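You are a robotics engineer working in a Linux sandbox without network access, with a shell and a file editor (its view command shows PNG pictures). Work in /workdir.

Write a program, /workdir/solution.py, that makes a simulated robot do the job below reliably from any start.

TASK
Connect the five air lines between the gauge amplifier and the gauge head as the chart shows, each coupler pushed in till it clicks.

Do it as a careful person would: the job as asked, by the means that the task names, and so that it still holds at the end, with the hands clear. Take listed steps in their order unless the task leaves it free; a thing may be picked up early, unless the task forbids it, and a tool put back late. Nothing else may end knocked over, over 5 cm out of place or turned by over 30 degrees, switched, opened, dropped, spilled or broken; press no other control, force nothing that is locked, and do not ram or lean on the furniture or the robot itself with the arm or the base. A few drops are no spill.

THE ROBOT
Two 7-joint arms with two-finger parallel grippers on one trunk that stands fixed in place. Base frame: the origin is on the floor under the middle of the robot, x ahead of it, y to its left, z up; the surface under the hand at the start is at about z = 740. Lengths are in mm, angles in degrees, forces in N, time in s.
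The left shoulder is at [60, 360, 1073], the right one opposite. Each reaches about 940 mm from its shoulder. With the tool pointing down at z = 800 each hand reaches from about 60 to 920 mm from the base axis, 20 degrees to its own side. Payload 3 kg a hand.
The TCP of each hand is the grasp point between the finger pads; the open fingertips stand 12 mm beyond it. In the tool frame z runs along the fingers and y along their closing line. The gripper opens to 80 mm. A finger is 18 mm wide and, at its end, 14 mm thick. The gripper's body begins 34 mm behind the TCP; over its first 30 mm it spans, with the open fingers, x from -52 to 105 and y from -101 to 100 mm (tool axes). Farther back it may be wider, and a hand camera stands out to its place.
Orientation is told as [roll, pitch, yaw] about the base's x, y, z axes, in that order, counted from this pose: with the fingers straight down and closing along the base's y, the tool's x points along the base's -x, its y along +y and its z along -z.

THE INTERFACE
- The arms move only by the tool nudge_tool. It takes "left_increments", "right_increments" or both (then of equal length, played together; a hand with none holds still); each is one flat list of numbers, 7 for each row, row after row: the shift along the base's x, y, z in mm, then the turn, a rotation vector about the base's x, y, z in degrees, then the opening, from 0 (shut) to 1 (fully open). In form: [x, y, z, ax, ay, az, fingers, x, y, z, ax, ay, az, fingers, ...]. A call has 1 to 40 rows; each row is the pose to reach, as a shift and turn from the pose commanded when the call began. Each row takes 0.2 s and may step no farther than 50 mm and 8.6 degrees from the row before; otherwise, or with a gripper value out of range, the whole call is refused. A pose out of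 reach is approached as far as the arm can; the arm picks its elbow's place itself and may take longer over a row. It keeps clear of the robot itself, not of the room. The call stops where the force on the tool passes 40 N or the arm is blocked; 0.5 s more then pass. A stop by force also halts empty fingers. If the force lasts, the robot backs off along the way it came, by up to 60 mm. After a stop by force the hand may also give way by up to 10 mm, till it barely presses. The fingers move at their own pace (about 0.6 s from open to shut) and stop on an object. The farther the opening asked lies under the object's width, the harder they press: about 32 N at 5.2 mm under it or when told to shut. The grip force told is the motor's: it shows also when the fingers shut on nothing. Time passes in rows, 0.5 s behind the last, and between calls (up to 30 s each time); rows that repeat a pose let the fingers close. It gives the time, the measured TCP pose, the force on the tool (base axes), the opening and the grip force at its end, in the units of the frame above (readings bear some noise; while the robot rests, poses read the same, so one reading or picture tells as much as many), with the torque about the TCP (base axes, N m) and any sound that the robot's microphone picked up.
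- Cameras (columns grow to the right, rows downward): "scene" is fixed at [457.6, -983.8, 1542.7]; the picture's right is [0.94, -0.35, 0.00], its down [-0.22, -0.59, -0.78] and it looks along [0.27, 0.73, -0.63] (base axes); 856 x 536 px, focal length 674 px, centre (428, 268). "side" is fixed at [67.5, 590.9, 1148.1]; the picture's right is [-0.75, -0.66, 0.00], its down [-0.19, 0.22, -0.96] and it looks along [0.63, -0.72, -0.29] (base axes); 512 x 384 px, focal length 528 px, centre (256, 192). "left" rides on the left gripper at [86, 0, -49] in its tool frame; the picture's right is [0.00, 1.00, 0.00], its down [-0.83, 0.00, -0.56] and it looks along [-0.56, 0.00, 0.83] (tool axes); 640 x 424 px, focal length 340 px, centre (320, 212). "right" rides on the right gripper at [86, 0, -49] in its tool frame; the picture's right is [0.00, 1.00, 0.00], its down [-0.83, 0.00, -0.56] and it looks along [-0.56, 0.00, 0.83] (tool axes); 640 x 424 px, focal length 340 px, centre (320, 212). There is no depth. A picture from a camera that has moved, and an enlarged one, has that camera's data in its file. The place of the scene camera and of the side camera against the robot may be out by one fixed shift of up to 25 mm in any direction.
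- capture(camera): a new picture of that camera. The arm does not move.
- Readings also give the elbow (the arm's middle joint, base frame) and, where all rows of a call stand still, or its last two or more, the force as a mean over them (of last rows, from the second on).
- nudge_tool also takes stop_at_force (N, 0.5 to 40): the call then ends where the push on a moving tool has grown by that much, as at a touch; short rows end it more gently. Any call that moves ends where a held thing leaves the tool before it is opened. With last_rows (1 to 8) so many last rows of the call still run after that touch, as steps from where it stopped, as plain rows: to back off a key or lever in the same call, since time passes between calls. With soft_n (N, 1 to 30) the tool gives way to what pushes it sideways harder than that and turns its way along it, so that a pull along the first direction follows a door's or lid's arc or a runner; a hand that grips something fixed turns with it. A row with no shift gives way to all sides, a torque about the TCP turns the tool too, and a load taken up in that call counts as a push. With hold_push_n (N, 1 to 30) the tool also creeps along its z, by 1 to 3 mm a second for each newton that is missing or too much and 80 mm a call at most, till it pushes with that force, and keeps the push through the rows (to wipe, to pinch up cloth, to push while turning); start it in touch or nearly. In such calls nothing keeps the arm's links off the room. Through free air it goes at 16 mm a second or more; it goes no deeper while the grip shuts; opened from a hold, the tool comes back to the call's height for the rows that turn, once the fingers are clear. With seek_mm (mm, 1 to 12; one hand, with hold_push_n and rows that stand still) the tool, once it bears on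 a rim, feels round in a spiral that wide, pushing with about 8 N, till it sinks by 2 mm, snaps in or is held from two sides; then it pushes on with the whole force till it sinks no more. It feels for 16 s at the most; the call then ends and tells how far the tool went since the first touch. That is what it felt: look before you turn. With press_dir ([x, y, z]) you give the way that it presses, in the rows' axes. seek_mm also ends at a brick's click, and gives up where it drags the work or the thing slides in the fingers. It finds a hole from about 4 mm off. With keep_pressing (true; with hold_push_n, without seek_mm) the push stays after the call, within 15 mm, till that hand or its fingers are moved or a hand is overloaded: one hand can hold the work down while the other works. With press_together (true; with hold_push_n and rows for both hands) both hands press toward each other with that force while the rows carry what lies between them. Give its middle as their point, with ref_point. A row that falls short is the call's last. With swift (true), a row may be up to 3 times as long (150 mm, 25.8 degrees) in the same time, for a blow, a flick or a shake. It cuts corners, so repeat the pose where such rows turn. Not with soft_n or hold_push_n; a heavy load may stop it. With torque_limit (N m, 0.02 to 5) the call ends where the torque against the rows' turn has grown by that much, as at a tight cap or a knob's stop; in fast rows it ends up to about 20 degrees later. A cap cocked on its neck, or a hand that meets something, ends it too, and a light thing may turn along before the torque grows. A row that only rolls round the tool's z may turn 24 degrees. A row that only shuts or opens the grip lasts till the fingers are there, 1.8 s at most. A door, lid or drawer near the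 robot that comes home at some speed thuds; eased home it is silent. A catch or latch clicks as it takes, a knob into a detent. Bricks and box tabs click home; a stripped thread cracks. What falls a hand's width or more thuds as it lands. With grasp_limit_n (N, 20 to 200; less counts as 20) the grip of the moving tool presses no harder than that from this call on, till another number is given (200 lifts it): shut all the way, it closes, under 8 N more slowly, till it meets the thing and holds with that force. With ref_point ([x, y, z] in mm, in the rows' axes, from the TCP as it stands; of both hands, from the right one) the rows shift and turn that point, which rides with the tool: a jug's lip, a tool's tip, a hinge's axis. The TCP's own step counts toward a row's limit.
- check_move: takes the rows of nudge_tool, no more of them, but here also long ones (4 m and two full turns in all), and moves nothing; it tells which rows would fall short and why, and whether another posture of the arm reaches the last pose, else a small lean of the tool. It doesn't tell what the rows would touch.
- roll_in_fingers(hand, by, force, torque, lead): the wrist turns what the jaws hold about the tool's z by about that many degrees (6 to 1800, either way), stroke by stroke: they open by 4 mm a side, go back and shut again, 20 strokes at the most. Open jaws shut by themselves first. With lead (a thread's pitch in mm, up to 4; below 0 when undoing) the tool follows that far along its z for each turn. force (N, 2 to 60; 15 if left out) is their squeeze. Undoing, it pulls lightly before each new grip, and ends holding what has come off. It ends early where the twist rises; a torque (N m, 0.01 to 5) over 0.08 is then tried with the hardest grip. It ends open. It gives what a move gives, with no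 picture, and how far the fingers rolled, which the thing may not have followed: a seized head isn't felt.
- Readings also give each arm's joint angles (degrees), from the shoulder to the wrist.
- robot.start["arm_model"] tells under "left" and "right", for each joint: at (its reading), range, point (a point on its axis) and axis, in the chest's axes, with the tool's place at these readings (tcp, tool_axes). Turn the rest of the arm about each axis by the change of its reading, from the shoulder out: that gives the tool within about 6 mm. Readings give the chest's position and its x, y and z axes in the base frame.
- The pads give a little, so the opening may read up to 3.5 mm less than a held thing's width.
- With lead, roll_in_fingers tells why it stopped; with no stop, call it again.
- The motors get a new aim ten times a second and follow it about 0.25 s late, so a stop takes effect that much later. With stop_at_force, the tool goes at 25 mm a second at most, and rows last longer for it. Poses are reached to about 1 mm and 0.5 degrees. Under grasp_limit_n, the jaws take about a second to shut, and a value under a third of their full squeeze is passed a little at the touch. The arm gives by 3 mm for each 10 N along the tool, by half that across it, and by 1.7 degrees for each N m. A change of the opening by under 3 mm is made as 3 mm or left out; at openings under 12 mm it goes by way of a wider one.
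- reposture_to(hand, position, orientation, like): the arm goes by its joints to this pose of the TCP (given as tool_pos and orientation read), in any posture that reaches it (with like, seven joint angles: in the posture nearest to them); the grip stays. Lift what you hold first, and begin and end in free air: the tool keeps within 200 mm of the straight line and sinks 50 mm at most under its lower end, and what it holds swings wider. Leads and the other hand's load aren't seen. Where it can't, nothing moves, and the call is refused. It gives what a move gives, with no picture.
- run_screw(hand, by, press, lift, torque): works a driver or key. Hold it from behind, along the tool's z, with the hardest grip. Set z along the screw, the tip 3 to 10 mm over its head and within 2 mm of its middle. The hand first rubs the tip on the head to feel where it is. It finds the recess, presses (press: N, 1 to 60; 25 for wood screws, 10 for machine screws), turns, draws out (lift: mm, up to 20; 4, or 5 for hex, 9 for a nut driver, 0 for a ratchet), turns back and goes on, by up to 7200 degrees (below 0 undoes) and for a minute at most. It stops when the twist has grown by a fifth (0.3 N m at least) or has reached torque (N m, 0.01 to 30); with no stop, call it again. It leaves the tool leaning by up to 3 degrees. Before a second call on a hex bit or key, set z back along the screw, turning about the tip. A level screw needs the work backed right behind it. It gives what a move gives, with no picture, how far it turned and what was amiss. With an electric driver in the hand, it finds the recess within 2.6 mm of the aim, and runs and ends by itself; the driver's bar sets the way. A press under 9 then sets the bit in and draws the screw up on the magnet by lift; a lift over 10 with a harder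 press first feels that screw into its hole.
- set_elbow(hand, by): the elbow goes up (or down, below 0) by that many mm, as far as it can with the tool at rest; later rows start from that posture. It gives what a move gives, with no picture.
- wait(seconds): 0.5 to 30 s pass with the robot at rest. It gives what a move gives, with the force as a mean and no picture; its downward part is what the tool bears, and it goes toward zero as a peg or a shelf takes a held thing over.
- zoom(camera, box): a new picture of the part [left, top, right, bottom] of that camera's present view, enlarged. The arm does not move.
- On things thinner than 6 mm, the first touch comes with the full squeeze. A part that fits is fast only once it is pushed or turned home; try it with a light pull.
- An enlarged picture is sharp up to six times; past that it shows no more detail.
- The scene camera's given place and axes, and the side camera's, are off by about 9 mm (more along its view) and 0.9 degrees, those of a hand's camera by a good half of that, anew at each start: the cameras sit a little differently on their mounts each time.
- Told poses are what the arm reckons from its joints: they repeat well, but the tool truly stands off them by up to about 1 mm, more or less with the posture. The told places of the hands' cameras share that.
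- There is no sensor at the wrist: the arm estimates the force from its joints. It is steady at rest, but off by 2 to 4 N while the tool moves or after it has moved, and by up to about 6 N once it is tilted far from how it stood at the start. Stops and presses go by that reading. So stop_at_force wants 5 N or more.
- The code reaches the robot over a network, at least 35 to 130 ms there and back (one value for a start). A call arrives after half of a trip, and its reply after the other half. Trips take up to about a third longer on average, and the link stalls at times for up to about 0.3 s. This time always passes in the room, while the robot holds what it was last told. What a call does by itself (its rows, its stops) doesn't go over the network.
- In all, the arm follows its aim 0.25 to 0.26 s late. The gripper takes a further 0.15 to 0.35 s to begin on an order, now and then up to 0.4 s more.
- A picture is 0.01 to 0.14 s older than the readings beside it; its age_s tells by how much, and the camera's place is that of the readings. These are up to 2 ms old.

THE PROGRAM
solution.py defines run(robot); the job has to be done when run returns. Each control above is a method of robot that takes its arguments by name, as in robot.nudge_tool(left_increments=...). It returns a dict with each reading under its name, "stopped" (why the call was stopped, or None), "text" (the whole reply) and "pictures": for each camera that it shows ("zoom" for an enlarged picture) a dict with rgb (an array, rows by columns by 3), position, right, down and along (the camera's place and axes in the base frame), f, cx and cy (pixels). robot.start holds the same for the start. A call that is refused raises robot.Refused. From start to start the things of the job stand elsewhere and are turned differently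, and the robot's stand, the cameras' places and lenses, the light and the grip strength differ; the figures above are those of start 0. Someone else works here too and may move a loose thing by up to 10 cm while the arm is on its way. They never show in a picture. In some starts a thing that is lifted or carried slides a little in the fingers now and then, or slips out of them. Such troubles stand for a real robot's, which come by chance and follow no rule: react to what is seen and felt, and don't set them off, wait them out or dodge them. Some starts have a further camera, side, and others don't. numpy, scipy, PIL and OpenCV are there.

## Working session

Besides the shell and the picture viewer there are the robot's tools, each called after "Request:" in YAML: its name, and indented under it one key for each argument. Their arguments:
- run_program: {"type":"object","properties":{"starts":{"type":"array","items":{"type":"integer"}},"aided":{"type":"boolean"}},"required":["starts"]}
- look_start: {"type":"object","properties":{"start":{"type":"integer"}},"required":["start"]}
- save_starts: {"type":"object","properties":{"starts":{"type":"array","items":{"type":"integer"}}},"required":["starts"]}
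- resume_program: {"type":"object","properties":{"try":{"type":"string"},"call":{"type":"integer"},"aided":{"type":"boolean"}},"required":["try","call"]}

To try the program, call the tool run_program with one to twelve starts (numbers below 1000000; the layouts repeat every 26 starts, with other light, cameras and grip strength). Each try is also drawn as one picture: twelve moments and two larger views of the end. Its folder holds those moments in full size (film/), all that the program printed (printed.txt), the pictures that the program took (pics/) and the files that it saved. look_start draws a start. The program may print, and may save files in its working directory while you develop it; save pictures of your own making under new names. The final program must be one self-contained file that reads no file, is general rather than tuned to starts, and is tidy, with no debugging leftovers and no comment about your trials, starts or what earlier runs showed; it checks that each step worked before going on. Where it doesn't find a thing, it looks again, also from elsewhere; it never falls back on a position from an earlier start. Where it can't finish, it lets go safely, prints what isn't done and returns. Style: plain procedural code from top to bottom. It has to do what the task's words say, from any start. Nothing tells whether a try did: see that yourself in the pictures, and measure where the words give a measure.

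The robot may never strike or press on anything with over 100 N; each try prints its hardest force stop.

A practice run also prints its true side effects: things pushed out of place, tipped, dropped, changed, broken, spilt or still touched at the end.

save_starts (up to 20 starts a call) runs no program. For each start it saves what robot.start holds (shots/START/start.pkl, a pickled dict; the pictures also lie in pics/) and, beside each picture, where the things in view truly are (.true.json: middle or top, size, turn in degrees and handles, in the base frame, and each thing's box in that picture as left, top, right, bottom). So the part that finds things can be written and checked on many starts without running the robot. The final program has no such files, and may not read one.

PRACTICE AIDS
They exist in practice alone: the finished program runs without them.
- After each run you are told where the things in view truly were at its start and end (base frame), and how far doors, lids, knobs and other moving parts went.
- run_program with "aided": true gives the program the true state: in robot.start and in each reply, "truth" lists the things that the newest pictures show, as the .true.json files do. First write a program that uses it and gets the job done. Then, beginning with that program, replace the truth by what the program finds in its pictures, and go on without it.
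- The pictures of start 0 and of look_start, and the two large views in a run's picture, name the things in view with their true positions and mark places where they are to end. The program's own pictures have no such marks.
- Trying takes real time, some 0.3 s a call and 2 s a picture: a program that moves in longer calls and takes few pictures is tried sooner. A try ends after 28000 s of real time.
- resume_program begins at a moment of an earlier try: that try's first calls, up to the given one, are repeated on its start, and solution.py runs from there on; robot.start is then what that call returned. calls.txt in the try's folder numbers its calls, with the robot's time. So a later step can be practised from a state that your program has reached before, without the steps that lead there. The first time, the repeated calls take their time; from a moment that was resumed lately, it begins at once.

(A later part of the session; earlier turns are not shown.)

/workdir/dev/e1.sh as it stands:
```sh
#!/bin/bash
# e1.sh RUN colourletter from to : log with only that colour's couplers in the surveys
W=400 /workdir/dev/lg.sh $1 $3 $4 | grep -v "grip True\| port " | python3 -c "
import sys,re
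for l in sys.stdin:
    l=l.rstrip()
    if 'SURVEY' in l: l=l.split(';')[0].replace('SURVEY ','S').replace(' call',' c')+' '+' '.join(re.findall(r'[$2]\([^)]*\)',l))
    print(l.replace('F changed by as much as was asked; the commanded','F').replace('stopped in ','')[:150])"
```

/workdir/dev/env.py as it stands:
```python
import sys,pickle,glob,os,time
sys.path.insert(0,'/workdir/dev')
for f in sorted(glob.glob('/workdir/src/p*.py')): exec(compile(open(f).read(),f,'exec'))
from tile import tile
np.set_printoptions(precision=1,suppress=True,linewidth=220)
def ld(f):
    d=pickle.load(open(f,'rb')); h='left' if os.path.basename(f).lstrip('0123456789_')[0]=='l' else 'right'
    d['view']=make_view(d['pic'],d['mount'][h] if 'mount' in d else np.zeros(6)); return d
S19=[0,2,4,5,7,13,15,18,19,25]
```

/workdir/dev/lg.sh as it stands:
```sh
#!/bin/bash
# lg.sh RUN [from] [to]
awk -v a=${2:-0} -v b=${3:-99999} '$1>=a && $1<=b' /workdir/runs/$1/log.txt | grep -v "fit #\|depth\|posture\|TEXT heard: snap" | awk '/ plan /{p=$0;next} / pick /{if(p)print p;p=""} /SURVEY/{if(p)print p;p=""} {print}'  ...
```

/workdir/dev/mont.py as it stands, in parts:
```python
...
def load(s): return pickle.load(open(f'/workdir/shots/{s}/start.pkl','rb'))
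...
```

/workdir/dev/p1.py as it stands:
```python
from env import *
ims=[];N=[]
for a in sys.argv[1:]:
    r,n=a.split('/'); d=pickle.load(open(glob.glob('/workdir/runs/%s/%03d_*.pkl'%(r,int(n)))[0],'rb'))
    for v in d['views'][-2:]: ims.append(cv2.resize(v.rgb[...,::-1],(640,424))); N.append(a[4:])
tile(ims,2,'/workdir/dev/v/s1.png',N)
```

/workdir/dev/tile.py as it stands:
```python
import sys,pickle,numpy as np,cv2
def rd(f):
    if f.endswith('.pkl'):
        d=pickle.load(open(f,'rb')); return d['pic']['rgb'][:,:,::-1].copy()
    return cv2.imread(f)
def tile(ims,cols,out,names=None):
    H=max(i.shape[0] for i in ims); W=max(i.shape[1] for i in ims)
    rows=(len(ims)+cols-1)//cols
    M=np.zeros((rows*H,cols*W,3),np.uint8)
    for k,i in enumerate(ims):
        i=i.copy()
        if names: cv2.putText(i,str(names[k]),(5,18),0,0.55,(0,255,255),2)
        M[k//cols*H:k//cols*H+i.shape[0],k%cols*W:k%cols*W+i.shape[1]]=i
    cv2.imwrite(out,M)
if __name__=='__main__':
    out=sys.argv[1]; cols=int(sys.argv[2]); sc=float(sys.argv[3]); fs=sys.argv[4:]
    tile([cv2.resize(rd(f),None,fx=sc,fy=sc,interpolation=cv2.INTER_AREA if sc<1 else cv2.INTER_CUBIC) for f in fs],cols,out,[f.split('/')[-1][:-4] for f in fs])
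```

Request:
run_program:
  starts: [85,91,82,97,81,84,86,87,88,89]
  aided: true

```text
start 85: the program ran to its end; ended at 1290 s after 689 calls; force stops 1, the hardest at 40 N; side effects: none; picture: runs/026_start85/film.png
truly, at the start (base frame, mm): blue air line middle [654.0, 46.0, 744.0]; blue coupler middle [703.0, 318.0, 747.0], turned 169.0 degrees; blue coupler middle [604.0, -225.0, 747.0], turned 169.0 degrees; red air line middle [475.0, -55.0, 743.0]; red coupler middle [468.0, 223.0, 747.0], turned -179.0 degrees; red coupler middle [482.0, -333.0, 747.0], turned -179.0 degrees; yellow air line middle [737.0, -88.0, 743.0]; yellow coupler middle [722.0, 189.0, 747.0], turned 176.0 degrees; yellow coupler middle [780.0, -361.0, 747.0], turned -172.0 degrees; green air line middle [632.0, -98.0, 743.0]; green coupler middle [642.0, 178.0, 747.0], turned 173.0 degrees; green coupler middle [625.0, -374.0, 747.0], turned 178.0 degrees; white air line middle [631.0, -109.0, 744.0]; white coupler middle [569.0, 161.0, 747.0], turned -167.0 degrees; white coupler middle [695.0, -380.0, 747.0], turned -167.0 degrees; gauge amplifier middle [802.0, 95.0, 820.0], turned -93.0 degrees
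truly, at the end (base frame, mm): blue air line middle [563.0, 40.0, 752.0]; blue coupler middle [635.0, 173.0, 768.0], turned 99.0 degrees; blue coupler middle [714.0, -142.0, 768.0], turned -97.0 degrees; red air line middle [555.0, -56.0, 753.0]; red coupler middle [643.0, 129.0, 768.0], turned 99.0 degrees; red coupler middle [703.0, -229.0, 768.0], turned -98.0 degrees; yellow air line middle [471.0, -22.0, 684.0]; yellow coupler middle [649.0, 85.0, 768.0], turned 101.0 degrees; yellow coupler middle [418.0, -46.0, 463.0], turned 29.0 degrees; green air line middle [587.0, -32.0, 754.0]; green coupler middle [657.0, 43.0, 768.0], turned 98.0 degrees; green coupler middle [708.0, -185.0, 768.0], turned -97.0 degrees; white air line middle [568.0, -80.0, 752.0]; white coupler middle [663.0, -1.0, 768.0], turned 99.0 degrees; white coupler middle [720.0, -98.0, 768.0], turned -97.0 degrees; gauge amplifier middle [736.0, 100.0, 820.0], turned -81.0 degrees
Not done: the yellow line is not connected to the gauge head.
plugged 9 clicked 9 tries {'ya': 3, 'yg': 15, 'bg': 2, 'ga': 6, 'ra': 2} moved [('g', 25, -5), ('a', 66, 10)] real 2576

start 91: the program ran to its end; ended at 1061 s after 527 calls; force stops 0; side effects: none; picture: runs/026_start91/film.png
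truly, at the start (base frame, mm): blue air line middle [766.0, -21.0, 743.0]; blue coupler middle [746.0, 256.0, 747.0], turned -176.0 degrees; blue coupler middle [788.0, -299.0, 747.0], turned -174.0 degrees; red air line middle [527.0, 78.0, 743.0]; red coupler middle [543.0, 356.0, 747.0], turned 177.0 degrees; red coupler middle [512.0, -199.0, 747.0], turned 177.0 degrees; yellow air line middle [714.0, 148.0, 743.0]; yellow coupler middle [728.0, 425.0, 747.0], turned 177.0 degrees; yellow coupler middle [699.0, -130.0, 747.0], turned 177.0 degrees; green air line middle [572.0, -17.0, 743.0]; green coupler middle [589.0, 260.0, 747.0], turned 177.0 degrees; green coupler middle [556.0, -295.0, 747.0], turned 177.0 degrees; white air line middle [612.0, 137.0, 743.0]; white coupler middle [617.0, 415.0, 747.0], turned 179.0 degrees; white coupler middle [607.0, -141.0, 747.0], turned 179.0 degrees; gauge head middle [853.0, -73.0, 797.0], turned -89.0 degrees
truly, at the end (base frame, mm): blue air line middle [705.0, 75.0, 747.0]; blue coupler middle [764.0, 277.0, 768.0], turned 93.0 degrees; blue coupler middle [770.0, -162.0, 748.0], turned -54.0 degrees; red air line middle [669.0, 34.0, 756.0]; red coupler middle [767.0, 232.0, 768.0], turned 93.0 degrees; red coupler middle [784.0, -159.0, 767.0], turned -90.0 degrees; yellow air line middle [641.0, 98.0, 750.0]; yellow coupler middle [769.0, 189.0, 768.0], turned 92.0 degrees; yellow coupler middle [783.0, 17.0, 768.0], turned -90.0 degrees; green air line middle [643.0, 13.0, 751.0]; green coupler middle [771.0, 145.0, 768.0], turned 93.0 degrees; green coupler middle [784.0, -115.0, 768.0], turned -90.0 degrees; white air line middle [636.0, 40.0, 750.0]; white coupler middle [772.0, 101.0, 768.0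], turned 93.0 degrees; white coupler middle [783.0, -27.0, 768.0], turned -89.0 degrees
Not done: the blue line is not connected to the gauge head.
plugged 9 clicked 9 tries {'ba': 2, 'bg': 18} moved [('a', 2, 0), ('g', 28, -1)] real 1857

start 82: the program ran to its end; ended at 772 s after 387 calls; force stops 0; side effects: none; picture: runs/026_start82/film.png
truly, at the start (base frame, mm): blue air line middle [631.0, 131.0, 743.0]; blue coupler middle [614.0, 409.0, 747.0], turned -176.0 degrees; blue coupler middle [649.0, -146.0, 747.0], turned -176.0 degrees; red air line middle [481.0, -52.0, 743.0]; red coupler middle [479.0, 226.0, 747.0], turned -179.0 degrees; red coupler middle [484.0, -330.0, 747.0], turned -179.0 degrees; yellow air line middle [680.0, -73.0, 743.0]; yellow coupler middle [646.0, 202.0, 747.0], turned -174.0 degrees; yellow coupler middle [722.0, -347.0, 747.0], turned -171.0 degrees; green air line middle [537.0, -43.0, 743.0]; green coupler middle [541.0, 235.0, 747.0], turned 179.0 degrees; green coupler middle [535.0, -321.0, 747.0], turned 179.0 degrees; white air line middle [501.0, 114.0, 743.0]; white coupler middle [496.0, 392.0, 747.0], turned -179.0 degrees; white coupler middle [507.0, -164.0, 747.0], turned -179.0 degrees; gauge head middle [803.0, -150.0, 797.0], turned -98.0 degrees
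truly, at the end (base frame, mm): blue air line middle [600.0, 44.0, 749.0]; blue coupler middle [713.0, 216.0, 768.0], turned 96.0 degrees; blue coupler middle [725.0, -136.0, 768.0], turned -98.0 degrees; red air line middle [606.0, -24.0, 755.0]; red coupler middle [718.0, 172.0, 767.0], turned 96.0 degrees; red coupler middle [713.0, -223.0, 768.0], turned -98.0 degrees; yellow air line middle [590.0, 21.0, 751.0]; yellow coupler middle [722.0, 128.0, 768.0], turned 96.0 degrees; yellow coupler middle [737.0, -49.0, 768.0], turned -98.0 degrees; green air line middle [588.0, -40.0, 751.0]; green coupler middle [726.0, 84.0, 768.0], turned 96.0 degrees; green coupler middle [719.0, -179.0, 768.0], turned -98.0 degrees; white air line middle [588.0, -25.0, 752.0]; white coupler middle [731.0, 41.0, 768.0], turned 95.0 degrees; white coupler middle [732.0, -92.0, 768.0], turned -98.0 degrees
plugged 10 clicked 10 tries {'ya': 5, 'yg': 2} moved [('g', 18, 0), ('a', 5, 2)] real 1569

start 97: the program ran to its end; ended at 1182 s after 561 calls; force stops 0; side effects: none; picture: runs/026_start97/film.png
truly, at the start (base frame, mm): blue air line middle [655.0, -26.0, 743.0]; blue coupler middle [707.0, 247.0, 747.0], turned 171.0 degrees; blue coupler middle [606.0, -299.0, 747.0], turned 169.0 degrees; red air line middle [491.0, -114.0, 743.0]; red coupler middle [498.0, 164.0, 747.0], turned 179.0 degrees; red coupler middle [484.0, -392.0, 747.0], turned 179.0 degrees; yellow air line middle [692.0, -183.0, 743.0]; yellow coupler middle [659.0, 94.0, 748.0], turned -178.0 degrees; yellow coupler middle [725.0, -459.0, 747.0], turned -174.0 degrees; green air line middle [564.0, -212.0, 743.0]; green coupler middle [551.0, 65.0, 747.0], turned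 -177.0 degrees; green coupler middle [578.0, -490.0, 747.0], turned -177.0 degrees; white air line middle [585.0, -22.0, 743.0]; white coupler middle [608.0, 255.0, 747.0], turned 175.0 degrees; white coupler middle [539.0, -295.0, 748.0], turned 159.0 degrees; gauge amplifier middle [793.0, 24.0, 820.0], turned -92.0 degrees
truly, at the end (base frame, mm): blue air line middle [602.0, -42.0, 751.0]; blue coupler middle [709.0, 115.0, 768.0], turned 88.0 degrees; blue coupler middle [717.0, -233.0, 768.0], turned -89.0 degrees; red air line middle [611.0, -128.0, 757.0]; red coupler middle [707.0, 71.0, 768.0], turned 88.0 degrees; red coupler middle [718.0, -321.0, 768.0], turned -89.0 degrees; yellow air line middle [601.0, -106.0, 762.0]; yellow coupler middle [706.0, 27.0, 767.0], turned 84.0 degrees; yellow coupler middle [714.0, -146.0, 768.0], turned -88.0 degrees; green air line middle [594.0, -159.0, 754.0]; green coupler middle [703.0, -16.0, 768.0], turned -93.0 degrees; green coupler middle [717.0, -278.0, 768.0], turned 93.0 degrees; white air line middle [607.0, -71.0, 766.0]; white coupler middle [703.0, -60.0, 768.0], turned 88.0 degrees; white coupler middle [716.0, -189.0, 768.0], turned -89.0 degrees
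plugged 10 clicked 10 tries {'ya': 6, 'ba': 2, 'yg': 2, 'ga': 2, 'rg': 2} moved [('g', 27, 2), ('a', 0, 0)] real 2743

start 81: the program ran to its end; ended at 738 s after 371 calls; force stops 0; side effects: none; picture: runs/026_start81/film.png
truly, at the start (base frame, mm): blue air line middle [633.0, 52.0, 743.0]; blue coupler middle [636.0, 330.0, 747.0], turned 179.0 degrees; blue coupler middle [630.0, -226.0, 747.0], turned 179.0 degrees; red air line middle [468.0, 18.0, 743.0]; red coupler middle [467.0, 296.0, 747.0], turned -180.0 degrees; red coupler middle [468.0, -260.0, 747.0], turned -180.0 degrees; yellow air line middle [691.0, 111.0, 743.0]; yellow coupler middle [695.0, 389.0, 747.0], turned 179.0 degrees; yellow coupler middle [686.0, -167.0, 747.0], turned 179.0 degrees; green air line middle [515.0, 133.0, 743.0]; green coupler middle [518.0, 411.0, 747.0], turned 180.0 degrees; green coupler middle [514.0, -145.0, 747.0], turned 180.0 degrees; white air line middle [574.0, -16.0, 743.0]; white coupler middle [554.0, 261.0, 747.0], turned -176.0 degrees; white coupler middle [594.0, -294.0, 747.0], turned -176.0 degrees; gauge amplifier middle [807.0, 196.0, 820.0], turned -84.0 degrees
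truly, at the end (base frame, mm): blue air line middle [598.0, 86.0, 749.0]; blue coupler middle [714.0, 276.0, 768.0], turned 96.0 degrees; blue coupler middle [708.0, -89.0, 768.0], turned -87.0 degrees; red air line middle [617.0, 23.0, 757.0]; red coupler middle [718.0, 232.0, 767.0], turned 96.0 degrees; red coupler middle [715.0, -177.0, 768.0], turned -86.0 degrees; yellow air line middle [574.0, 69.0, 750.0]; yellow coupler middle [722.0, 188.0, 768.0], turned 95.0 degrees; yellow coupler middle [702.0, -2.0, 768.0], turned -86.0 degrees; green air line middle [588.0, 7.0, 753.0]; green coupler middle [727.0, 145.0, 768.0], turned 95.0 degrees; green coupler middle [712.0, -133.0, 768.0], turned -86.0 degrees; white air line middle [578.0, 11.0, 751.0]; white coupler middle [730.0, 101.0, 768.0], turned 95.0 degrees; white coupler middle [705.0, -46.0, 768.0], turned -86.0 degrees
plugged 10 clicked 10 tries {'yg': 2, 'ba': 2} moved [('g', 0, 0), ('a', 3, 0)] real 1621

start 84: the program ran to its end; ended at 1010 s after 471 calls; force stops 0; side effects: none; picture: runs/026_start84/film.png
truly, at the start (base frame, mm): blue air line middle [695.0, 1.0, 744.0]; blue coupler middle [735.0, 274.0, 747.0], turned 170.0 degrees; blue coupler middle [641.0, -270.0, 747.0], turned 171.0 degrees; red air line middle [482.0, -89.0, 743.0]; red coupler middle [481.0, 189.0, 747.0], turned -180.0 degrees; red coupler middle [483.0, -367.0, 747.0], turned -180.0 degrees; yellow air line middle [681.0, -122.0, 743.0]; yellow coupler middle [689.0, 155.0, 747.0], turned 173.0 degrees; yellow coupler middle [663.0, -399.0, 747.0], turned 178.0 degrees; green air line middle [521.0, -100.0, 743.0]; green coupler middle [516.0, 178.0, 747.0], turned -179.0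 degrees; green coupler middle [528.0, -378.0, 747.0], turned -179.0 degrees; white air line middle [630.0, -15.0, 743.0]; white coupler middle [684.0, 258.0, 747.0], turned 169.0 degrees; white coupler middle [576.0, -288.0, 747.0], turned 169.0 degrees; gauge amplifier middle [825.0, 37.0, 820.0], turned -82.0 degrees
truly, at the end (base frame, mm): blue air line middle [633.0, -67.0, 750.0]; blue coupler middle [726.0, 111.0, 768.0], turned 98.0 degrees; blue coupler middle [722.0, -225.0, 768.0], turned -99.0 degrees; red air line middle [606.0, -119.0, 754.0]; red coupler middle [733.0, 68.0, 767.0], turned 99.0 degrees; red coupler middle [708.0, -311.0, 768.0], turned -99.0 degrees; yellow air line middle [688.0, -118.0, 760.0]; yellow coupler middle [740.0, 24.0, 768.0], turned 99.0 degrees; yellow coupler middle [735.0, -137.0, 768.0], turned -94.0 degrees; green air line middle [595.0, -132.0, 750.0]; green coupler middle [746.0, -19.0, 768.0], turned 98.0 degrees; green coupler middle [715.0, -268.0, 768.0], turned -99.0 degrees; white air line middle [626.0, -98.0, 753.0]; white coupler middle [752.0, -63.0, 768.0], turned 96.0 degrees; white coupler middle [729.0, -181.0, 768.0], turned 81.0 degrees
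plugged 10 clicked 10 tries {'yg': 3, 'bg': 2, 'wg': 3} moved [('a', 1, 1), ('g', 10, -6)] real 2336

start 86: the program ran to its end; ended at 721 s after 348 calls; force stops 0; side effects: none; picture: runs/026_start86/film.png
truly, at the start (base frame, mm): blue air line middle [648.0, -149.0, 744.0]; blue coupler middle [622.0, 124.0, 747.0], turned 169.0 degrees; blue coupler middle [689.0, -423.0, 747.0], turned -172.0 degrees; red air line middle [542.0, 81.0, 743.0]; red coupler middle [607.0, 350.0, 747.0], turned 171.0 degrees; red coupler middle [477.0, -189.0, 747.0], turned 167.0 degrees; yellow air line middle [648.0, -12.0, 743.0]; yellow coupler middle [648.0, 263.0, 747.0], turned 179.0 degrees; yellow coupler middle [652.0, -286.0, 747.0], turned -167.0 degrees; green air line middle [476.0, -24.0, 743.0]; green coupler middle [484.0, 254.0, 747.0], turned 178.0 degrees; green coupler middle [468.0, -302.0, 747.0], turned 179.0 degrees; white air line middle [577.0, -22.0, 743.0]; white coupler middle [553.0, 255.0, 748.0], turned -176.0 degrees; white coupler middle [600.0, -299.0, 747.0], turned -176.0 degrees; gauge head middle [793.0, -187.0, 795.0], turned -92.0 degrees
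truly, at the end (base frame, mm): blue air line middle [606.0, -54.0, 750.0]; blue coupler middle [726.0, 144.0, 768.0], turned 107.0 degrees; blue coupler middle [696.0, -184.0, 768.0], turned -92.0 degrees; red air line middle [602.0, -81.0, 753.0]; red coupler middle [738.0, 102.0, 768.0], turned 107.0 degrees; red coupler middle [692.0, -272.0, 768.0], turned -93.0 degrees; yellow air line middle [673.0, -40.0, 757.0]; yellow coupler middle [751.0, 60.0, 768.0], turned -74.0 degrees; yellow coupler middle [698.0, -96.0, 768.0], turned -92.0 degrees; green air line middle [593.0, -100.0, 755.0]; green coupler middle [763.0, 18.0, 768.0], turned 106.0 degrees; green coupler middle [694.0, -228.0, 768.0], turned -92.0 degrees; white air line middle [599.0, -63.0, 752.0]; white coupler middle [776.0, -24.0, 768.0], turned 106.0 degrees; white coupler middle [697.0, -140.0, 768.0], turned -92.0 degrees
plugged 10 clicked 10 tries {'yg': 3, 'ba': 2, 'wg': 2} moved [('a', 0, 0), ('g', 0, 0)] real 1476

start 87: the program ran to its end; ended at 935 s after 457 calls; force stops 0; side effects: none; picture: runs/026_start87/film.png
truly, at the start (base frame, mm): blue air line middle [682.0, -57.0, 743.0]; blue coupler middle [687.0, 218.0, 747.0], turned -179.0 degrees; blue coupler middle [671.0, -332.0, 747.0], turned 179.0 degrees; red air line middle [675.0, 23.0, 744.0]; red coupler middle [650.0, 298.0, 747.0], turned -173.0 degrees; red coupler middle [694.0, -252.0, 747.0], turned 177.0 degrees; yellow air line middle [740.0, 29.0, 743.0]; yellow coupler middle [736.0, 307.0, 747.0], turned -179.0 degrees; yellow coupler middle [743.0, -249.0, 747.0], turned -179.0 degrees; green air line middle [555.0, 27.0, 743.0]; green coupler middle [527.0, 303.0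, 747.0], turned -174.0 degrees; green coupler middle [585.0, -250.0, 747.0], turned -174.0 degrees; white air line middle [627.0, -79.0, 743.0]; white coupler middle [639.0, 199.0, 747.0], turned -178.0 degrees; white coupler middle [604.0, -356.0, 747.0], turned 175.0 degrees; gauge amplifier middle [846.0, 104.0, 820.0], turned -78.0 degrees
truly, at the end (base frame, mm): blue air line middle [590.0, -10.0, 750.0]; blue coupler middle [743.0, 164.0, 768.0], turned 105.0 degrees; blue coupler middle [663.0, -183.0, 768.0], turned -106.0 degrees; red air line middle [600.0, -62.0, 751.0]; red coupler middle [754.0, 122.0, 768.0], turned 105.0 degrees; red coupler middle [638.0, -267.0, 768.0], turned -107.0 degrees; yellow air line middle [593.0, -34.0, 753.0]; yellow coupler middle [766.0, 79.0, 768.0], turned 105.0 degrees; yellow coupler middle [688.0, -99.0, 768.0], turned -106.0 degrees; green air line middle [587.0, -75.0, 751.0]; green coupler middle [775.0, 37.0, 767.0], turned 104.0 degrees; green coupler middle [651.0, -225.0, 768.0], turned -107.0 degrees; white air line middle [606.0, -59.0, 752.0]; white coupler middle [787.0, -6.0, 768.0], turned 103.0 degrees; white coupler middle [676.0, -141.0, 768.0], turned -106.0 degrees; gauge head middle [757.0, -211.0, 795.0], turned -106.0 degrees
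plugged 10 clicked 10 tries {'yg': 2, 'ya': 2, 'ba': 2, 'rg': 2, 'ra': 2, 'gg': 3} moved [('a', 3, 2), ('g', 119, -16)] real 2222

start 88: the program ran to its end; ended at 730 s after 369 calls; force stops 0; side effects: none; picture: runs/026_start88/film.png
truly, at the start (base frame, mm): blue air line middle [670.0, -68.0, 744.0]; blue coupler middle [579.0, 183.0, 747.0], turned -142.0 degrees; blue coupler middle [683.0, -342.0, 747.0], turned 180.0 degrees; red air line middle [585.0, -152.0, 743.0]; red coupler middle [596.0, 126.0, 747.0], turned 178.0 degrees; red coupler middle [575.0, -430.0, 747.0], turned 178.0 degrees; yellow air line middle [731.0, 67.0, 743.0]; yellow coupler middle [737.0, 345.0, 747.0], turned 179.0 degrees; yellow coupler middle [725.0, -211.0, 747.0], turned 179.0 degrees; green air line middle [551.0, -29.0, 743.0]; green coupler middle [550.0, 249.0, 747.0], turned -180.0 degrees; green coupler middle [553.0, -307.0, 747.0], turned -180.0 degrees; white air line middle [666.0, 14.0, 743.0]; white coupler middle [691.0, 291.0, 747.0], turned 179.0 degrees; white coupler middle [642.0, -263.0, 747.0], turned 175.0 degrees
truly, at the end (base frame, mm): blue air line middle [640.0, 6.0, 750.0]; blue coupler middle [759.0, 190.0, 768.0], turned 92.0 degrees; blue coupler middle [752.0, -167.0, 768.0], turned -90.0 degrees; red air line middle [655.0, -55.0, 754.0]; red coupler middle [761.0, 146.0, 768.0], turned 93.0 degrees; red coupler middle [753.0, -255.0, 768.0], turned -90.0 degrees; yellow air line middle [664.0, -30.0, 751.0]; yellow coupler middle [762.0, 102.0, 768.0], turned 91.0 degrees; yellow coupler middle [751.0, -80.0, 768.0], turned -86.0 degrees; green air line middle [625.0, -76.0, 752.0]; green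 coupler middle [763.0, 59.0, 768.0], turned 91.0 degrees; green coupler middle [752.0, -211.0, 768.0], turned -89.0 degrees; white air line middle [629.0, -26.0, 749.0]; white coupler middle [765.0, 14.0, 768.0], turned 91.0 degrees; white coupler middle [751.0, -123.0, 768.0], turned -89.0 degrees
plugged 10 clicked 10 tries {'yg': 3, 'rg': 2} moved [('a', 2, 0), ('g', 2, -1)] real 1553

start 89: the program ran to its end; ended at 966 s after 476 calls; force stops 1, the hardest at 40 N; side effects: none; picture: runs/026_start89/film.png
truly, at the start (base frame, mm): blue air line middle [683.0, -80.0, 744.0]; blue coupler middle [630.0, 193.0, 747.0], turned -170.0 degrees; blue coupler middle [728.0, -352.0, 747.0], turned -179.0 degrees; red air line middle [496.0, -79.0, 743.0]; red coupler middle [487.0, 199.0, 747.0], turned -178.0 degrees; red coupler middle [505.0, -357.0, 747.0], turned -178.0 degrees; yellow air line middle [724.0, 81.0, 744.0]; yellow coupler middle [766.0, 355.0, 747.0], turned 162.0 degrees; yellow coupler middle [681.0, -193.0, 748.0], turned 164.0 degrees; green air line middle [531.0, 68.0, 743.0]; green coupler middle [530.0, 346.0, 747.0], turned -180.0 degrees; green coupler middle [533.0, -210.0, 747.0], turned -180.0 degrees; white air line middle [686.0, -93.0, 743.0]; white coupler middle [724.0, 180.0, 747.0], turned 173.0 degrees; white coupler middle [651.0, -367.0, 747.0], turned 179.0 degrees; gauge head middle [809.0, -133.0, 795.0], turned -85.0 degrees
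truly, at the end (base frame, mm): blue air line middle [617.0, 43.0, 747.0]; blue coupler middle [741.0, 213.0, 768.0], turned 92.0 degrees; blue coupler middle [713.0, -141.0, 768.0], turned -86.0 degrees; red air line middle [625.0, -32.0, 756.0]; red coupler middle [742.0, 169.0, 767.0], turned 92.0 degrees; red coupler middle [719.0, -229.0, 768.0], turned -86.0 degrees; yellow air line middle [602.0, 23.0, 752.0]; yellow coupler middle [743.0, 126.0, 768.0], turned 91.0 degrees; yellow coupler middle [706.0, -54.0, 768.0], turned -84.0 degrees; green air line middle [599.0, -46.0, 750.0]; green coupler middle [744.0, 82.0, 768.0], turned 92.0 degrees; green coupler middle [717.0, -185.0, 768.0], turned -86.0 degrees; white air line middle [590.0, -7.0, 750.0]; white coupler middle [744.0, 38.0, 768.0], turned 91.0 degrees; white coupler middle [709.0, -98.0, 768.0], turned -85.0 degrees
plugged 10 clicked 10 tries {'wa': 6, 'yg': 5, 'bg': 2, 'ba': 2} moved [('g', 1, 0), ('a', 1, 1)] real 2065
```

```bash
cd /workdir && dev/e1.sh 026_start85 y 160 700 | awk '/ plan .*direct/{p=$0;getline;if($0!~/pick/ || $0~/None/){print p;print};next}{print}' | head -90
```

```text
 161.9 S#4 c 106 0 in y(720,178,82) y(570,-333,-97)
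 167.1 plan right hose rpy [ 0. 0. 13.] z 752.8 open 24 cost 85
 174.3 pick hose yellow width 2.8 at [ 681.2 -165.5 754.7]
 174.3 tow to [ 465. -480. 754.7] 360
 195.5 LAID yellow [ 464.5 -479.8 785.7]
 211.4 S#5 c 129 0 in y(654,-238,29) y(419,-378,-156)
 217.8 plan right hex rpy [ 0. 1. 29.] z 753.5 open 26 cost 70
 223.1 pick yellow width 16.0 z 754.0
 246.1 LAID yellow [523.5 149.9 785.6]
 260.4 S#8 c 152 0 in y(478,115,7)
 308.1 PLUG yellow amp True True
 322.1 S#13 c 186 1 in y(420,82,-175)
 326.5 plan left hose rpy [0. 0. 3.] z 752.8 open 16 cost 76
 333.5 pick hose yellow width 2.8 at [483.2 90.5 753.1]
 333.5 tow to [585. 100. 753.1] 70
 339.2 STOP call 194 row 6 (left hand): F p [(([584.6, 100.3, 757.2]), ([-0.3, -0.1, 0.8]))]
 343.6 LAID yellow [584.3 100.7 786.4]
 357.2 S#14 c 208 1 in y(415,107,175)
 361.5 plan left hose rpy [0. 0. 0.] z 752.8 open 16 cost 83
 368.5 pick hose yellow width 3.2 at [482.6 110.1 753. ]
 368.5 tow to [585. 120. 753.] 69
 380.0 LAID yellow [584.4 120.2 784. ]
 380.0 TEXT heard: thud
 383.7 S#15 c 221 1 in y(645,304,82)
 391.1 plan left sleeve rpy [-0. 2. 77.] z 756.3 open 26 cost 60
 396.2 pick yellow width 13.8 z 755.8
 405.4 LAID yellow [605.9 229. 784.1]
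 409.4 S#18 c 235 1 in y(614,244,75)
 409.4 plan right sleeve rpy [-6. -8. 76.] z 756.7 open 26 cost 11 direct
 414.3 pick yellow None
 418.1 S#19 c 240 1 in y(616,244,67)
 418.1 plan right sleeve rpy [-6. -8. 68.] z 756.7 open 26 cost 11 direct
 422.8 pick yellow None
 426.2 S#20 c 245 1 in y(616,244,67)
 477.7 PLUG white head True True
 480.9 S#25 c 271 2 in y(616,244,67)
 527.1 PLUG white amp True True
 533.5 S#30 c 298 3 in y(624,202,52)
 580.4 PLUG blue amp True True
 583.4 S#35 c 324 4 in y(626,202,52)
 604.0 grip False 13.6 [-10. 0.5 10.4] -9.8/-8
 619.5 REGRIP 14.0 [ 742. -174.2 814.5]
 624.3 grip False 14.0 [-8.9 1.3 3. ] -18.4/-8
 630.1 STOP call 346 row 7 (right hand): F [(([ 767.7, -172. , 814.2]), ([ 2.8, -0.7, -0.2]))]
 640.0 REGRIP 2.8 [ 741.6 -175.4 814.1]
 640.0 hold False [ 741.6 -175.4 814.1] [ 1.7 -0.7 -3. ] 2.8
 640.0 PLUG blue head False None
 650.8 hold False [ 523.8 -227.8 788.6] [ 1.4 -0.6 -0.1] 2.8
 653.5 LAID blue [ 523.9 -228. 818.4]
 669.5 S#48 c 367 4 in y(623,203,52)
```

```bash
cd /workdir && grep -h " port #" runs/026_start87/log.txt | grep head | awk '{print $1,$4,$7,$8,$9,$10,$11}' | tr '\n' ';'; echo; grep -h " port #" runs/026_start85/log.txt | grep ampl | awk '{print $1,$4,$6,$7,$8,$9,$10}' | tr '\n' ';'; echo; grep "box " runs/026_start87/log.txt runs/026_start85/log.txt | cut -c1-110
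```

```text
66.6 yellow True [ 786.9 -176.8 768.2];91.2 yellow True [ 786.9 -176.6 768.2];160.0 yellow True [ 787. -176.8 768.2];385.9 blue True [ 787.1 -176.8 768.2];437.8 red True [ 787.5 -176.8 768.2];490.3 red True [ 787.6 -176.8 768.2];511.2 red True [ 787.5 -176.9 768.2];649.0 white True [ 675.1 -186.7 768.2];670.9 white True [ 675.1 -186.8 768.2];791.5 green True [ 675.7 -187. 768.2];843.7 green True [ 675.6 -186.9 768.2];
283.7 yellow True [728.5 97.9 768.9] ;505.1 white True [728.7 98.4 768.9] ;553.7 blue True [729.3 98.4 768.9] ;1004.4 red True [664.2 90.5 768.9] ;1108.7 green True [663.9 90.4 768.9] ;
runs/026_start87/log.txt:  22.4 box amplifier True [773.3  88.9 767.5] 11.8 -0.4
runs/026_start87/log.txt:  36.3 box gauge head True [ 787.2 -176.8  768.2] 0.1 0.3
runs/026_start85/log.txt:  22.1 box gauge head True [ 704.  -163.5  772.2] -2.4 -0.7
runs/026_start85/log.txt:  35.7 box amplifier True [728.9  98.2 768.9] -2.6 -0.2
runs/026_start85/log.txt:  61.0 box gauge head True [ 721.6 -165.1  772.4] -1.6 0.6
runs/026_start85/log.txt:  82.1 box gauge head True [ 733.4 -177.2  771.9] 3.0 0.4
runs/026_start85/log.txt: 138.3 box gauge head True [ 723.5 -171.3  771.2] -0.3 0.4
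runs/026_start85/log.txt: 159.0 box gauge head True [ 734.2 -175.2  768. ] 3.4 0.5
```

```bash
cd /workdir && dev/e1.sh 026_start87 rw 430 660 | head -50; cat > dev/bx.py <<'E'
from env import *
for r in sys.argv[1:]:
    last={}
    for f in sorted(glob.glob('/workdir/runs/%s/*.pkl'%r)):
        d=pickle.load(open(f,'rb'))
        for t in d['truth'] or []:
            if 'gauge' in t['name']:
                c=np.array(t['centre'])
                if t['name'] not in last or np.linalg.norm(c-last[t['name']])>6: print(r,os.path.basename(f),d['read']['time'],t['name'],c,t['yaw']); last[t['name']]=c
        if 'job' in d and 'survey' in f:
            for n,b in d['job']['boxes'].items():
                if n+'e' not in last or np.linalg.norm(b.face-last[n+'e'])>6: print('   est',os.path.basename(f),d['read']['time'],n,b.face,round(b.yaw)); last[n+'e']=b.face
E
python3 dev/bx.py 026_start87 026_start85
```

```text
 431.2 pick red width 13.5 z 758.3
 437.8 grip False 13.5 [-11.1 -0. 10.1] -5.5/-8
 453.9 REGRIP 2.5 [ 795.3 -177.4 814.8]
 453.9 hold False [ 795.3 -177.4 814.8] [ 0. -0.2 -0.9] 2.5
 453.9 PLUG red head False None
 462.2 hold False [ 652.2 -243.4 787.9] [ 0.1 0.2 -0.4] 2.5
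 465.0 LAID red [ 651.8 -243.8 817.9]
 470.9 S#47 c 232 4 in r(691,-303,-75) r(658,214,75) w(636,197,75) w(603,-355,-97)
 478.2 plan right sleeve rpy [ 11. -7. -76.] z 758.7 open 26 cost 19 direct
 483.3 pick red width 13.5 z 759.4
 490.3 grip False 13.3 [-11.6 0.2 11.6] -5.5/-8
 504.9 REGRIP 13.7 [ 818.3 -176.7 814.8]
 540.6 PLUG red head True True
 543.8 S#57 c 269 5 in r(655,186,75) w(604,-356,-90) w(636,196,75)
 549.7 plan right hose rpy [ 0. 0. 96.] z 752.8 open 16 cost 70
 556.8 pick hose red width 2.9 at [ 641.7 -187.5 752.5]
 556.8 tow to [ 600. -280. 752.5] 379
 567.8 LAID red [ 599.9 -280.7 783.5]
 567.8 TEXT heard: thud
 572.1 S#58 c 282 5 in r(569,-23,75) w(603,-357,-97) w(636,196,75)
 579.0 plan left sleeve rpy [ 0. -3. 72.] z 757.1 open 26 cost 2 direct
 584.3 pick red width 13.9 z 757.5
 620.1 PLUG red amp True True
 623.4 S#63 c 307 6 in w(604,-356,-90) w(636,196,75)
 631.2 plan right sleeve rpy [ 0. 2. -92.] z 754.4 open 26 cost 6 direct
 636.7 pick white width 13.7 z 754.4
 649.0 grip False 13.7 [-11.4 -0.2 5.9] 2.0/-8
   est 001_survey.pkl 43.3 amplifier [773.3  88.9 767.5] 12
   est 001_survey.pkl 43.3 gauge head [ 787.2 -176.8  768.2] 0
026_start87 002_fit1.pkl 48.8 gauge head [ 872. -176.  795.] -90.0
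026_start87 019_fit1.pkl 195.7 gauge amplifier [846. 104. 820.] -78.0
026_start87 058_survey.pkl 572.1 gauge head [ 757. -211.  795.] -106.0
   est 058_survey.pkl 572.1 gauge head [ 675.8 -187.1  768.2] -16
   est 001_survey.pkl 84.9 gauge head [ 733.4 -177.2  771.9] 3
   est 001_survey.pkl 84.9 amplifier [728.9  98.2 768.9] -3
026_start85 002_fit1.pkl 90.5 gauge head [ 820. -172.  797.] -87.0
026_start85 005_survey.pkl 211.4 gauge amplifier [802.  95. 820.] -93.0
   est 054_survey.pkl 736.1 gauge head [ 725.5 -141.5  768. ] -8
   est 054_survey.pkl 736.1 amplifier [666.8  91.5 768.9] 8
026_start85 056_fit1.pkl 757.6 gauge amplifier [737. 101. 820.] -82.0
026_start85 063_fit1.pkl 818.1 gauge head [ 810. -154.  795.] -98.0
```

```bash
cd /workdir && dev/e1.sh 026_start85 b 660 760 | head -50; grep -c thud runs/02[56]*/log.txt | grep -v ":0"; grep -B3 thud runs/02[56]*/log.txt | grep "LAID\|thud\|RAKED\|PLUG\|pick" | cut -c6-120;  python3 dev/p1.py 026_start87/57 026_start87/58 026_start85/48
```

```text
 669.5 S#48 c 367 4 in b(539,-271,-82)
 676.6 plan right sleeve rpy [ 0. -6. -81.] z 754.1 open 26 cost 0 direct
 681.6 pick blue width 13.8 z 754.3
 713.9 PLUG blue head True True
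 716.9 S#53 c 391 5 in 
 726.0 STOP call 395 row 19 (left hand): F [(([579. , 155.1, 756.2]), ([3.1, 0.5, 1.1]))]
 733.3 RAKED left [658.1 152.1 754.8] 34
 716.9 plan right hose rpy [ 0. 0. 122.] z 752.8 open 24 cost 125
 736.1 S#54 c 400 5 in 
 745.3 STOP call 404 row 5 (left hand): F p [(([571.1, 149.7, 755.2]), ([ 0.6, -1.5, 0.6]))]
 749.6 RAKED left [584.9 150.8 754.8] 34
 736.1 plan left hose rpy [ 0. 0. 66.] z 752.8 open 24 cost 127
 752.6 S#55 c 409 5 in 
runs/026_start85/log.txt:1
runs/026_start87/log.txt:1
026_start85/log.txt- 368.5  pick hose yellow width 3.2 at [482.6 110.1 753. ]
026_start85/log.txt- 380.0  LAID yellow [584.4 120.2 784. ]
026_start85/log.txt: 380.0    TEXT heard: thud
026_start87/log.txt- 556.8  pick hose red width 2.9 at [ 641.7 -187.5  752.5]
026_start87/log.txt- 567.8  LAID red [ 599.9 -280.7  783.5]
026_start87/log.txt: 567.8    TEXT heard: thud
```

View /workdir/dev/v/s1.png

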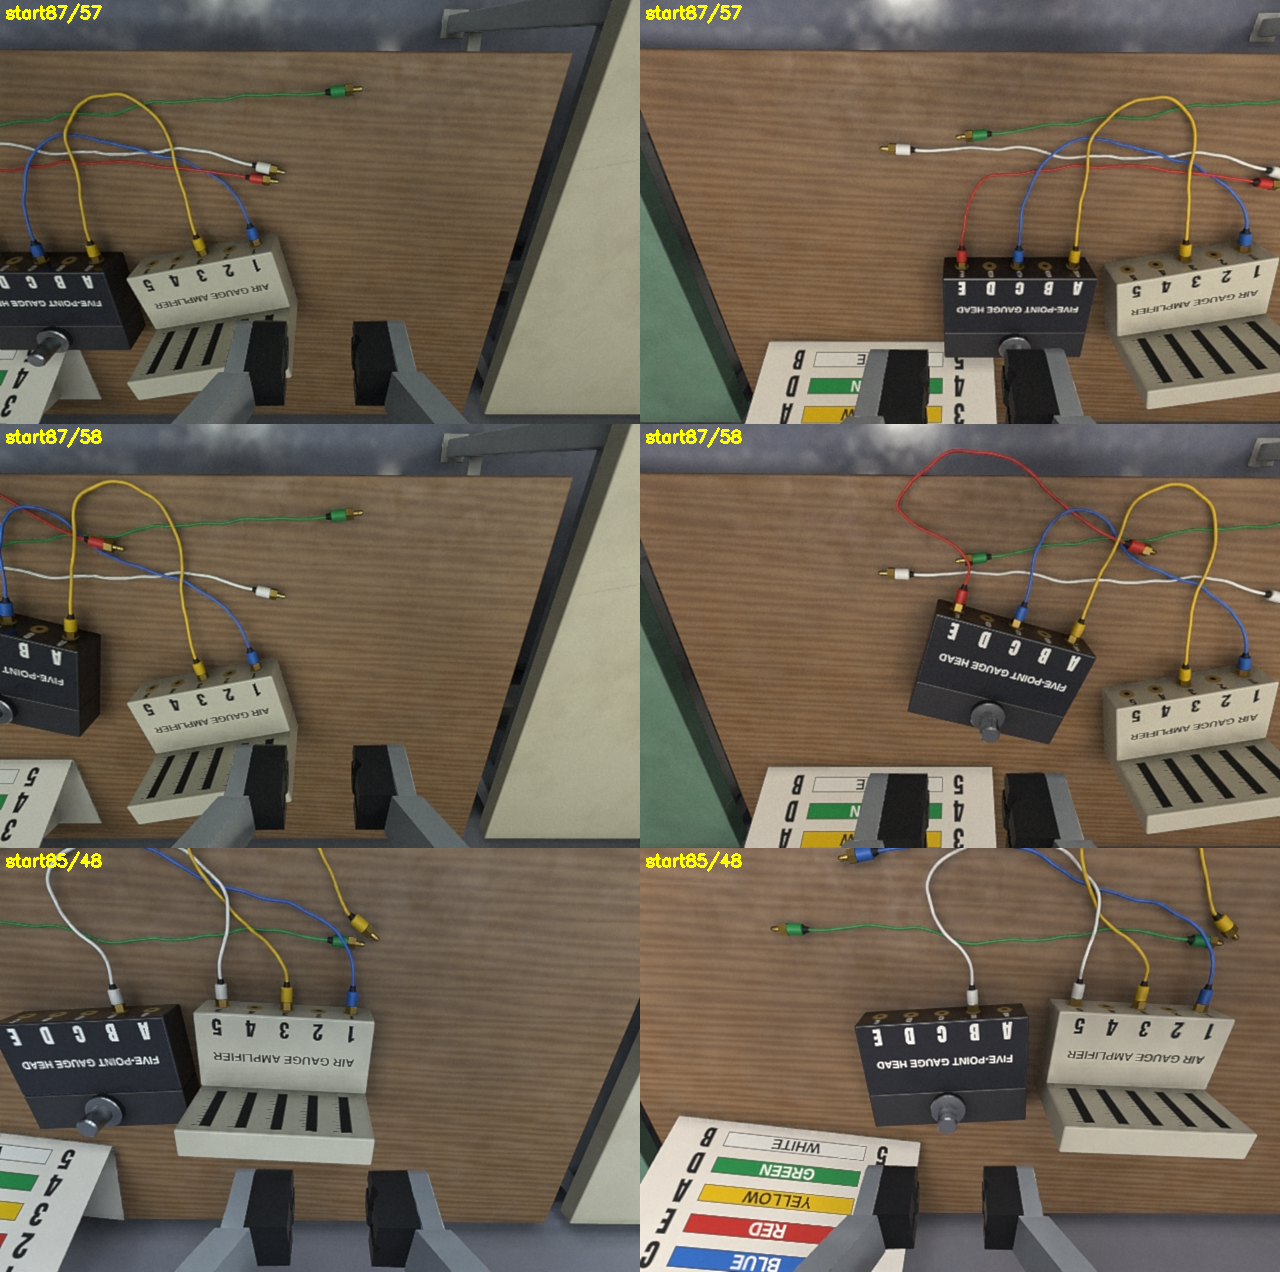

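```bash
cd /workdir && awk '$2>=550 && $2<=573' runs/026_start87/calls.txt; awk '$2>=366 && $2<=384' runs/026_start85/calls.txt; cp solution.py dev/sol_026.py; cat > solution.py <<'E'
import numpy as np
from PIL import Image
def run(robot):
    h='right'
    r=robot.start
    h='right' if r['right_tool_pos'][2]<r['left_tool_pos'][2] else 'left'
    print(r[h+'_tool_pos'],r[h+'_width'],r[h+'_contact_force'],r[h+'_orientation'])
    Image.fromarray(robot.capture(camera=h)['pictures'][h]['rgb']).save('a0.png')
    for k,(dz,o) in enumerate(((40,20),(0,50),(40,50))):
        r=robot.nudge_tool(**{h+'_increments':sum([[0,0,dz*min(i,4)/4,0,0,0,o/80] for i in range(1,8)],[])})
        print(r[h+'_tool_pos'],r[h+'_width'],r[h+'_contact_force'])
        Image.fromarray(robot.capture(camera=h)['pictures'][h]['rgb']).save('a%d.png'%(k+1))
E
```

```text
272 552.0 s nudge_tool
273 553.0 s nudge_tool
274 555.0 s nudge_tool
275 556.8 s nudge_tool
276 562.5 s nudge_tool
277 564.3 s nudge_tool
278 566.7 s nudge_tool
279 567.8 s nudge_tool
280 572.1 s nudge_tool
281 572.2 s capture
282 572.3 s capture
213 366.7 s nudge_tool
214 368.5 s nudge_tool
215 374.2 s nudge_tool
216 376.0 s nudge_tool
217 379.1 s nudge_tool
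218 380.0 s nudge_tool
219 383.7 s nudge_tool
220 383.8 s capture
221 383.9 s capture
```

Request:
resume_program:
  try: "026_start87"
  call: 279

```text
start 87: the program ran to its end; ended at 575 s after 7 calls; force stops 0; side effects: none; picture: runs/027_start87/film.png
truly, at the start (base frame, mm): blue air line middle [682.0, -57.0, 743.0]; blue coupler middle [687.0, 218.0, 747.0], turned -179.0 degrees; blue coupler middle [671.0, -332.0, 747.0], turned 179.0 degrees; red air line middle [675.0, 23.0, 744.0]; red coupler middle [650.0, 298.0, 747.0], turned -173.0 degrees; red coupler middle [694.0, -252.0, 747.0], turned 177.0 degrees; yellow air line middle [740.0, 29.0, 743.0]; yellow coupler middle [736.0, 307.0, 747.0], turned -179.0 degrees; yellow coupler middle [743.0, -249.0, 747.0], turned -179.0 degrees; green air line middle [555.0, 27.0, 743.0]; green coupler middle [527.0, 303.0, 747.0], turned -174.0 degrees; green coupler middle [585.0, -250.0, 747.0], turned -174.0 degrees; white air line middle [627.0, -79.0, 743.0]; white coupler middle [639.0, 199.0, 747.0], turned -178.0 degrees; white coupler middle [604.0, -356.0, 747.0], turned 175.0 degrees; gauge amplifier middle [846.0, 104.0, 820.0], turned -78.0 degrees
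truly, at the end (base frame, mm): blue air line middle [643.0, -31.0, 751.0]; blue coupler middle [742.0, 169.0, 768.0], turned 103.0 degrees; blue coupler middle [774.0, -177.0, 768.0], turned -90.0 degrees; red air line middle [636.0, -169.0, 748.0]; red coupler middle [620.0, 82.0, 748.0], turned -176.0 degrees; red coupler middle [775.0, -265.0, 769.0], turned -87.0 degrees; yellow air line middle [625.0, -15.0, 753.0]; yellow coupler middle [762.0, 83.0, 768.0], turned 102.0 degrees; yellow coupler middle [774.0, -89.0, 768.0], turned -90.0 degrees; green air line middle [551.0, 27.0, 743.0]; green coupler middle [527.0, 304.0, 747.0], turned -173.0 degrees; green coupler middle [583.0, -249.0, 747.0], turned -172.0 degrees; white air line middle [612.0, -78.0, 743.0]; white coupler middle [637.0, 197.0, 748.0], turned 166.0 degrees; white coupler middle [604.0, -356.0, 748.0], turned 178.0 degrees; gauge head middle [872.0, -176.0, 795.0], turned -90.0 degrees
[600.3, -280.3, 783.5] 16.0 [0.2, 0.6, -1.5] [0.1, 0.0, 95.6]
[601.0, -279.8, 823.6] 20.3 [3.6, 0.3, -1.7]
[600.3, -280.3, 823.3] 50.4 [-0.6, 0.2, -0.1]
[600.4, -280.4, 863.9] 50.4 [0.9, 0.5, -0.8]
```

```bash
cd /workdir && python3 - <<'E'
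import sys; sys.path.insert(0,'dev')
from tile import tile
import cv2
tile([cv2.imread('runs/027_start87/a%d.png'%k) for k in range(4)],2,'dev/v/s1.png',['a0','a1','a2','a3'])
E
```

```text
(no output)
```

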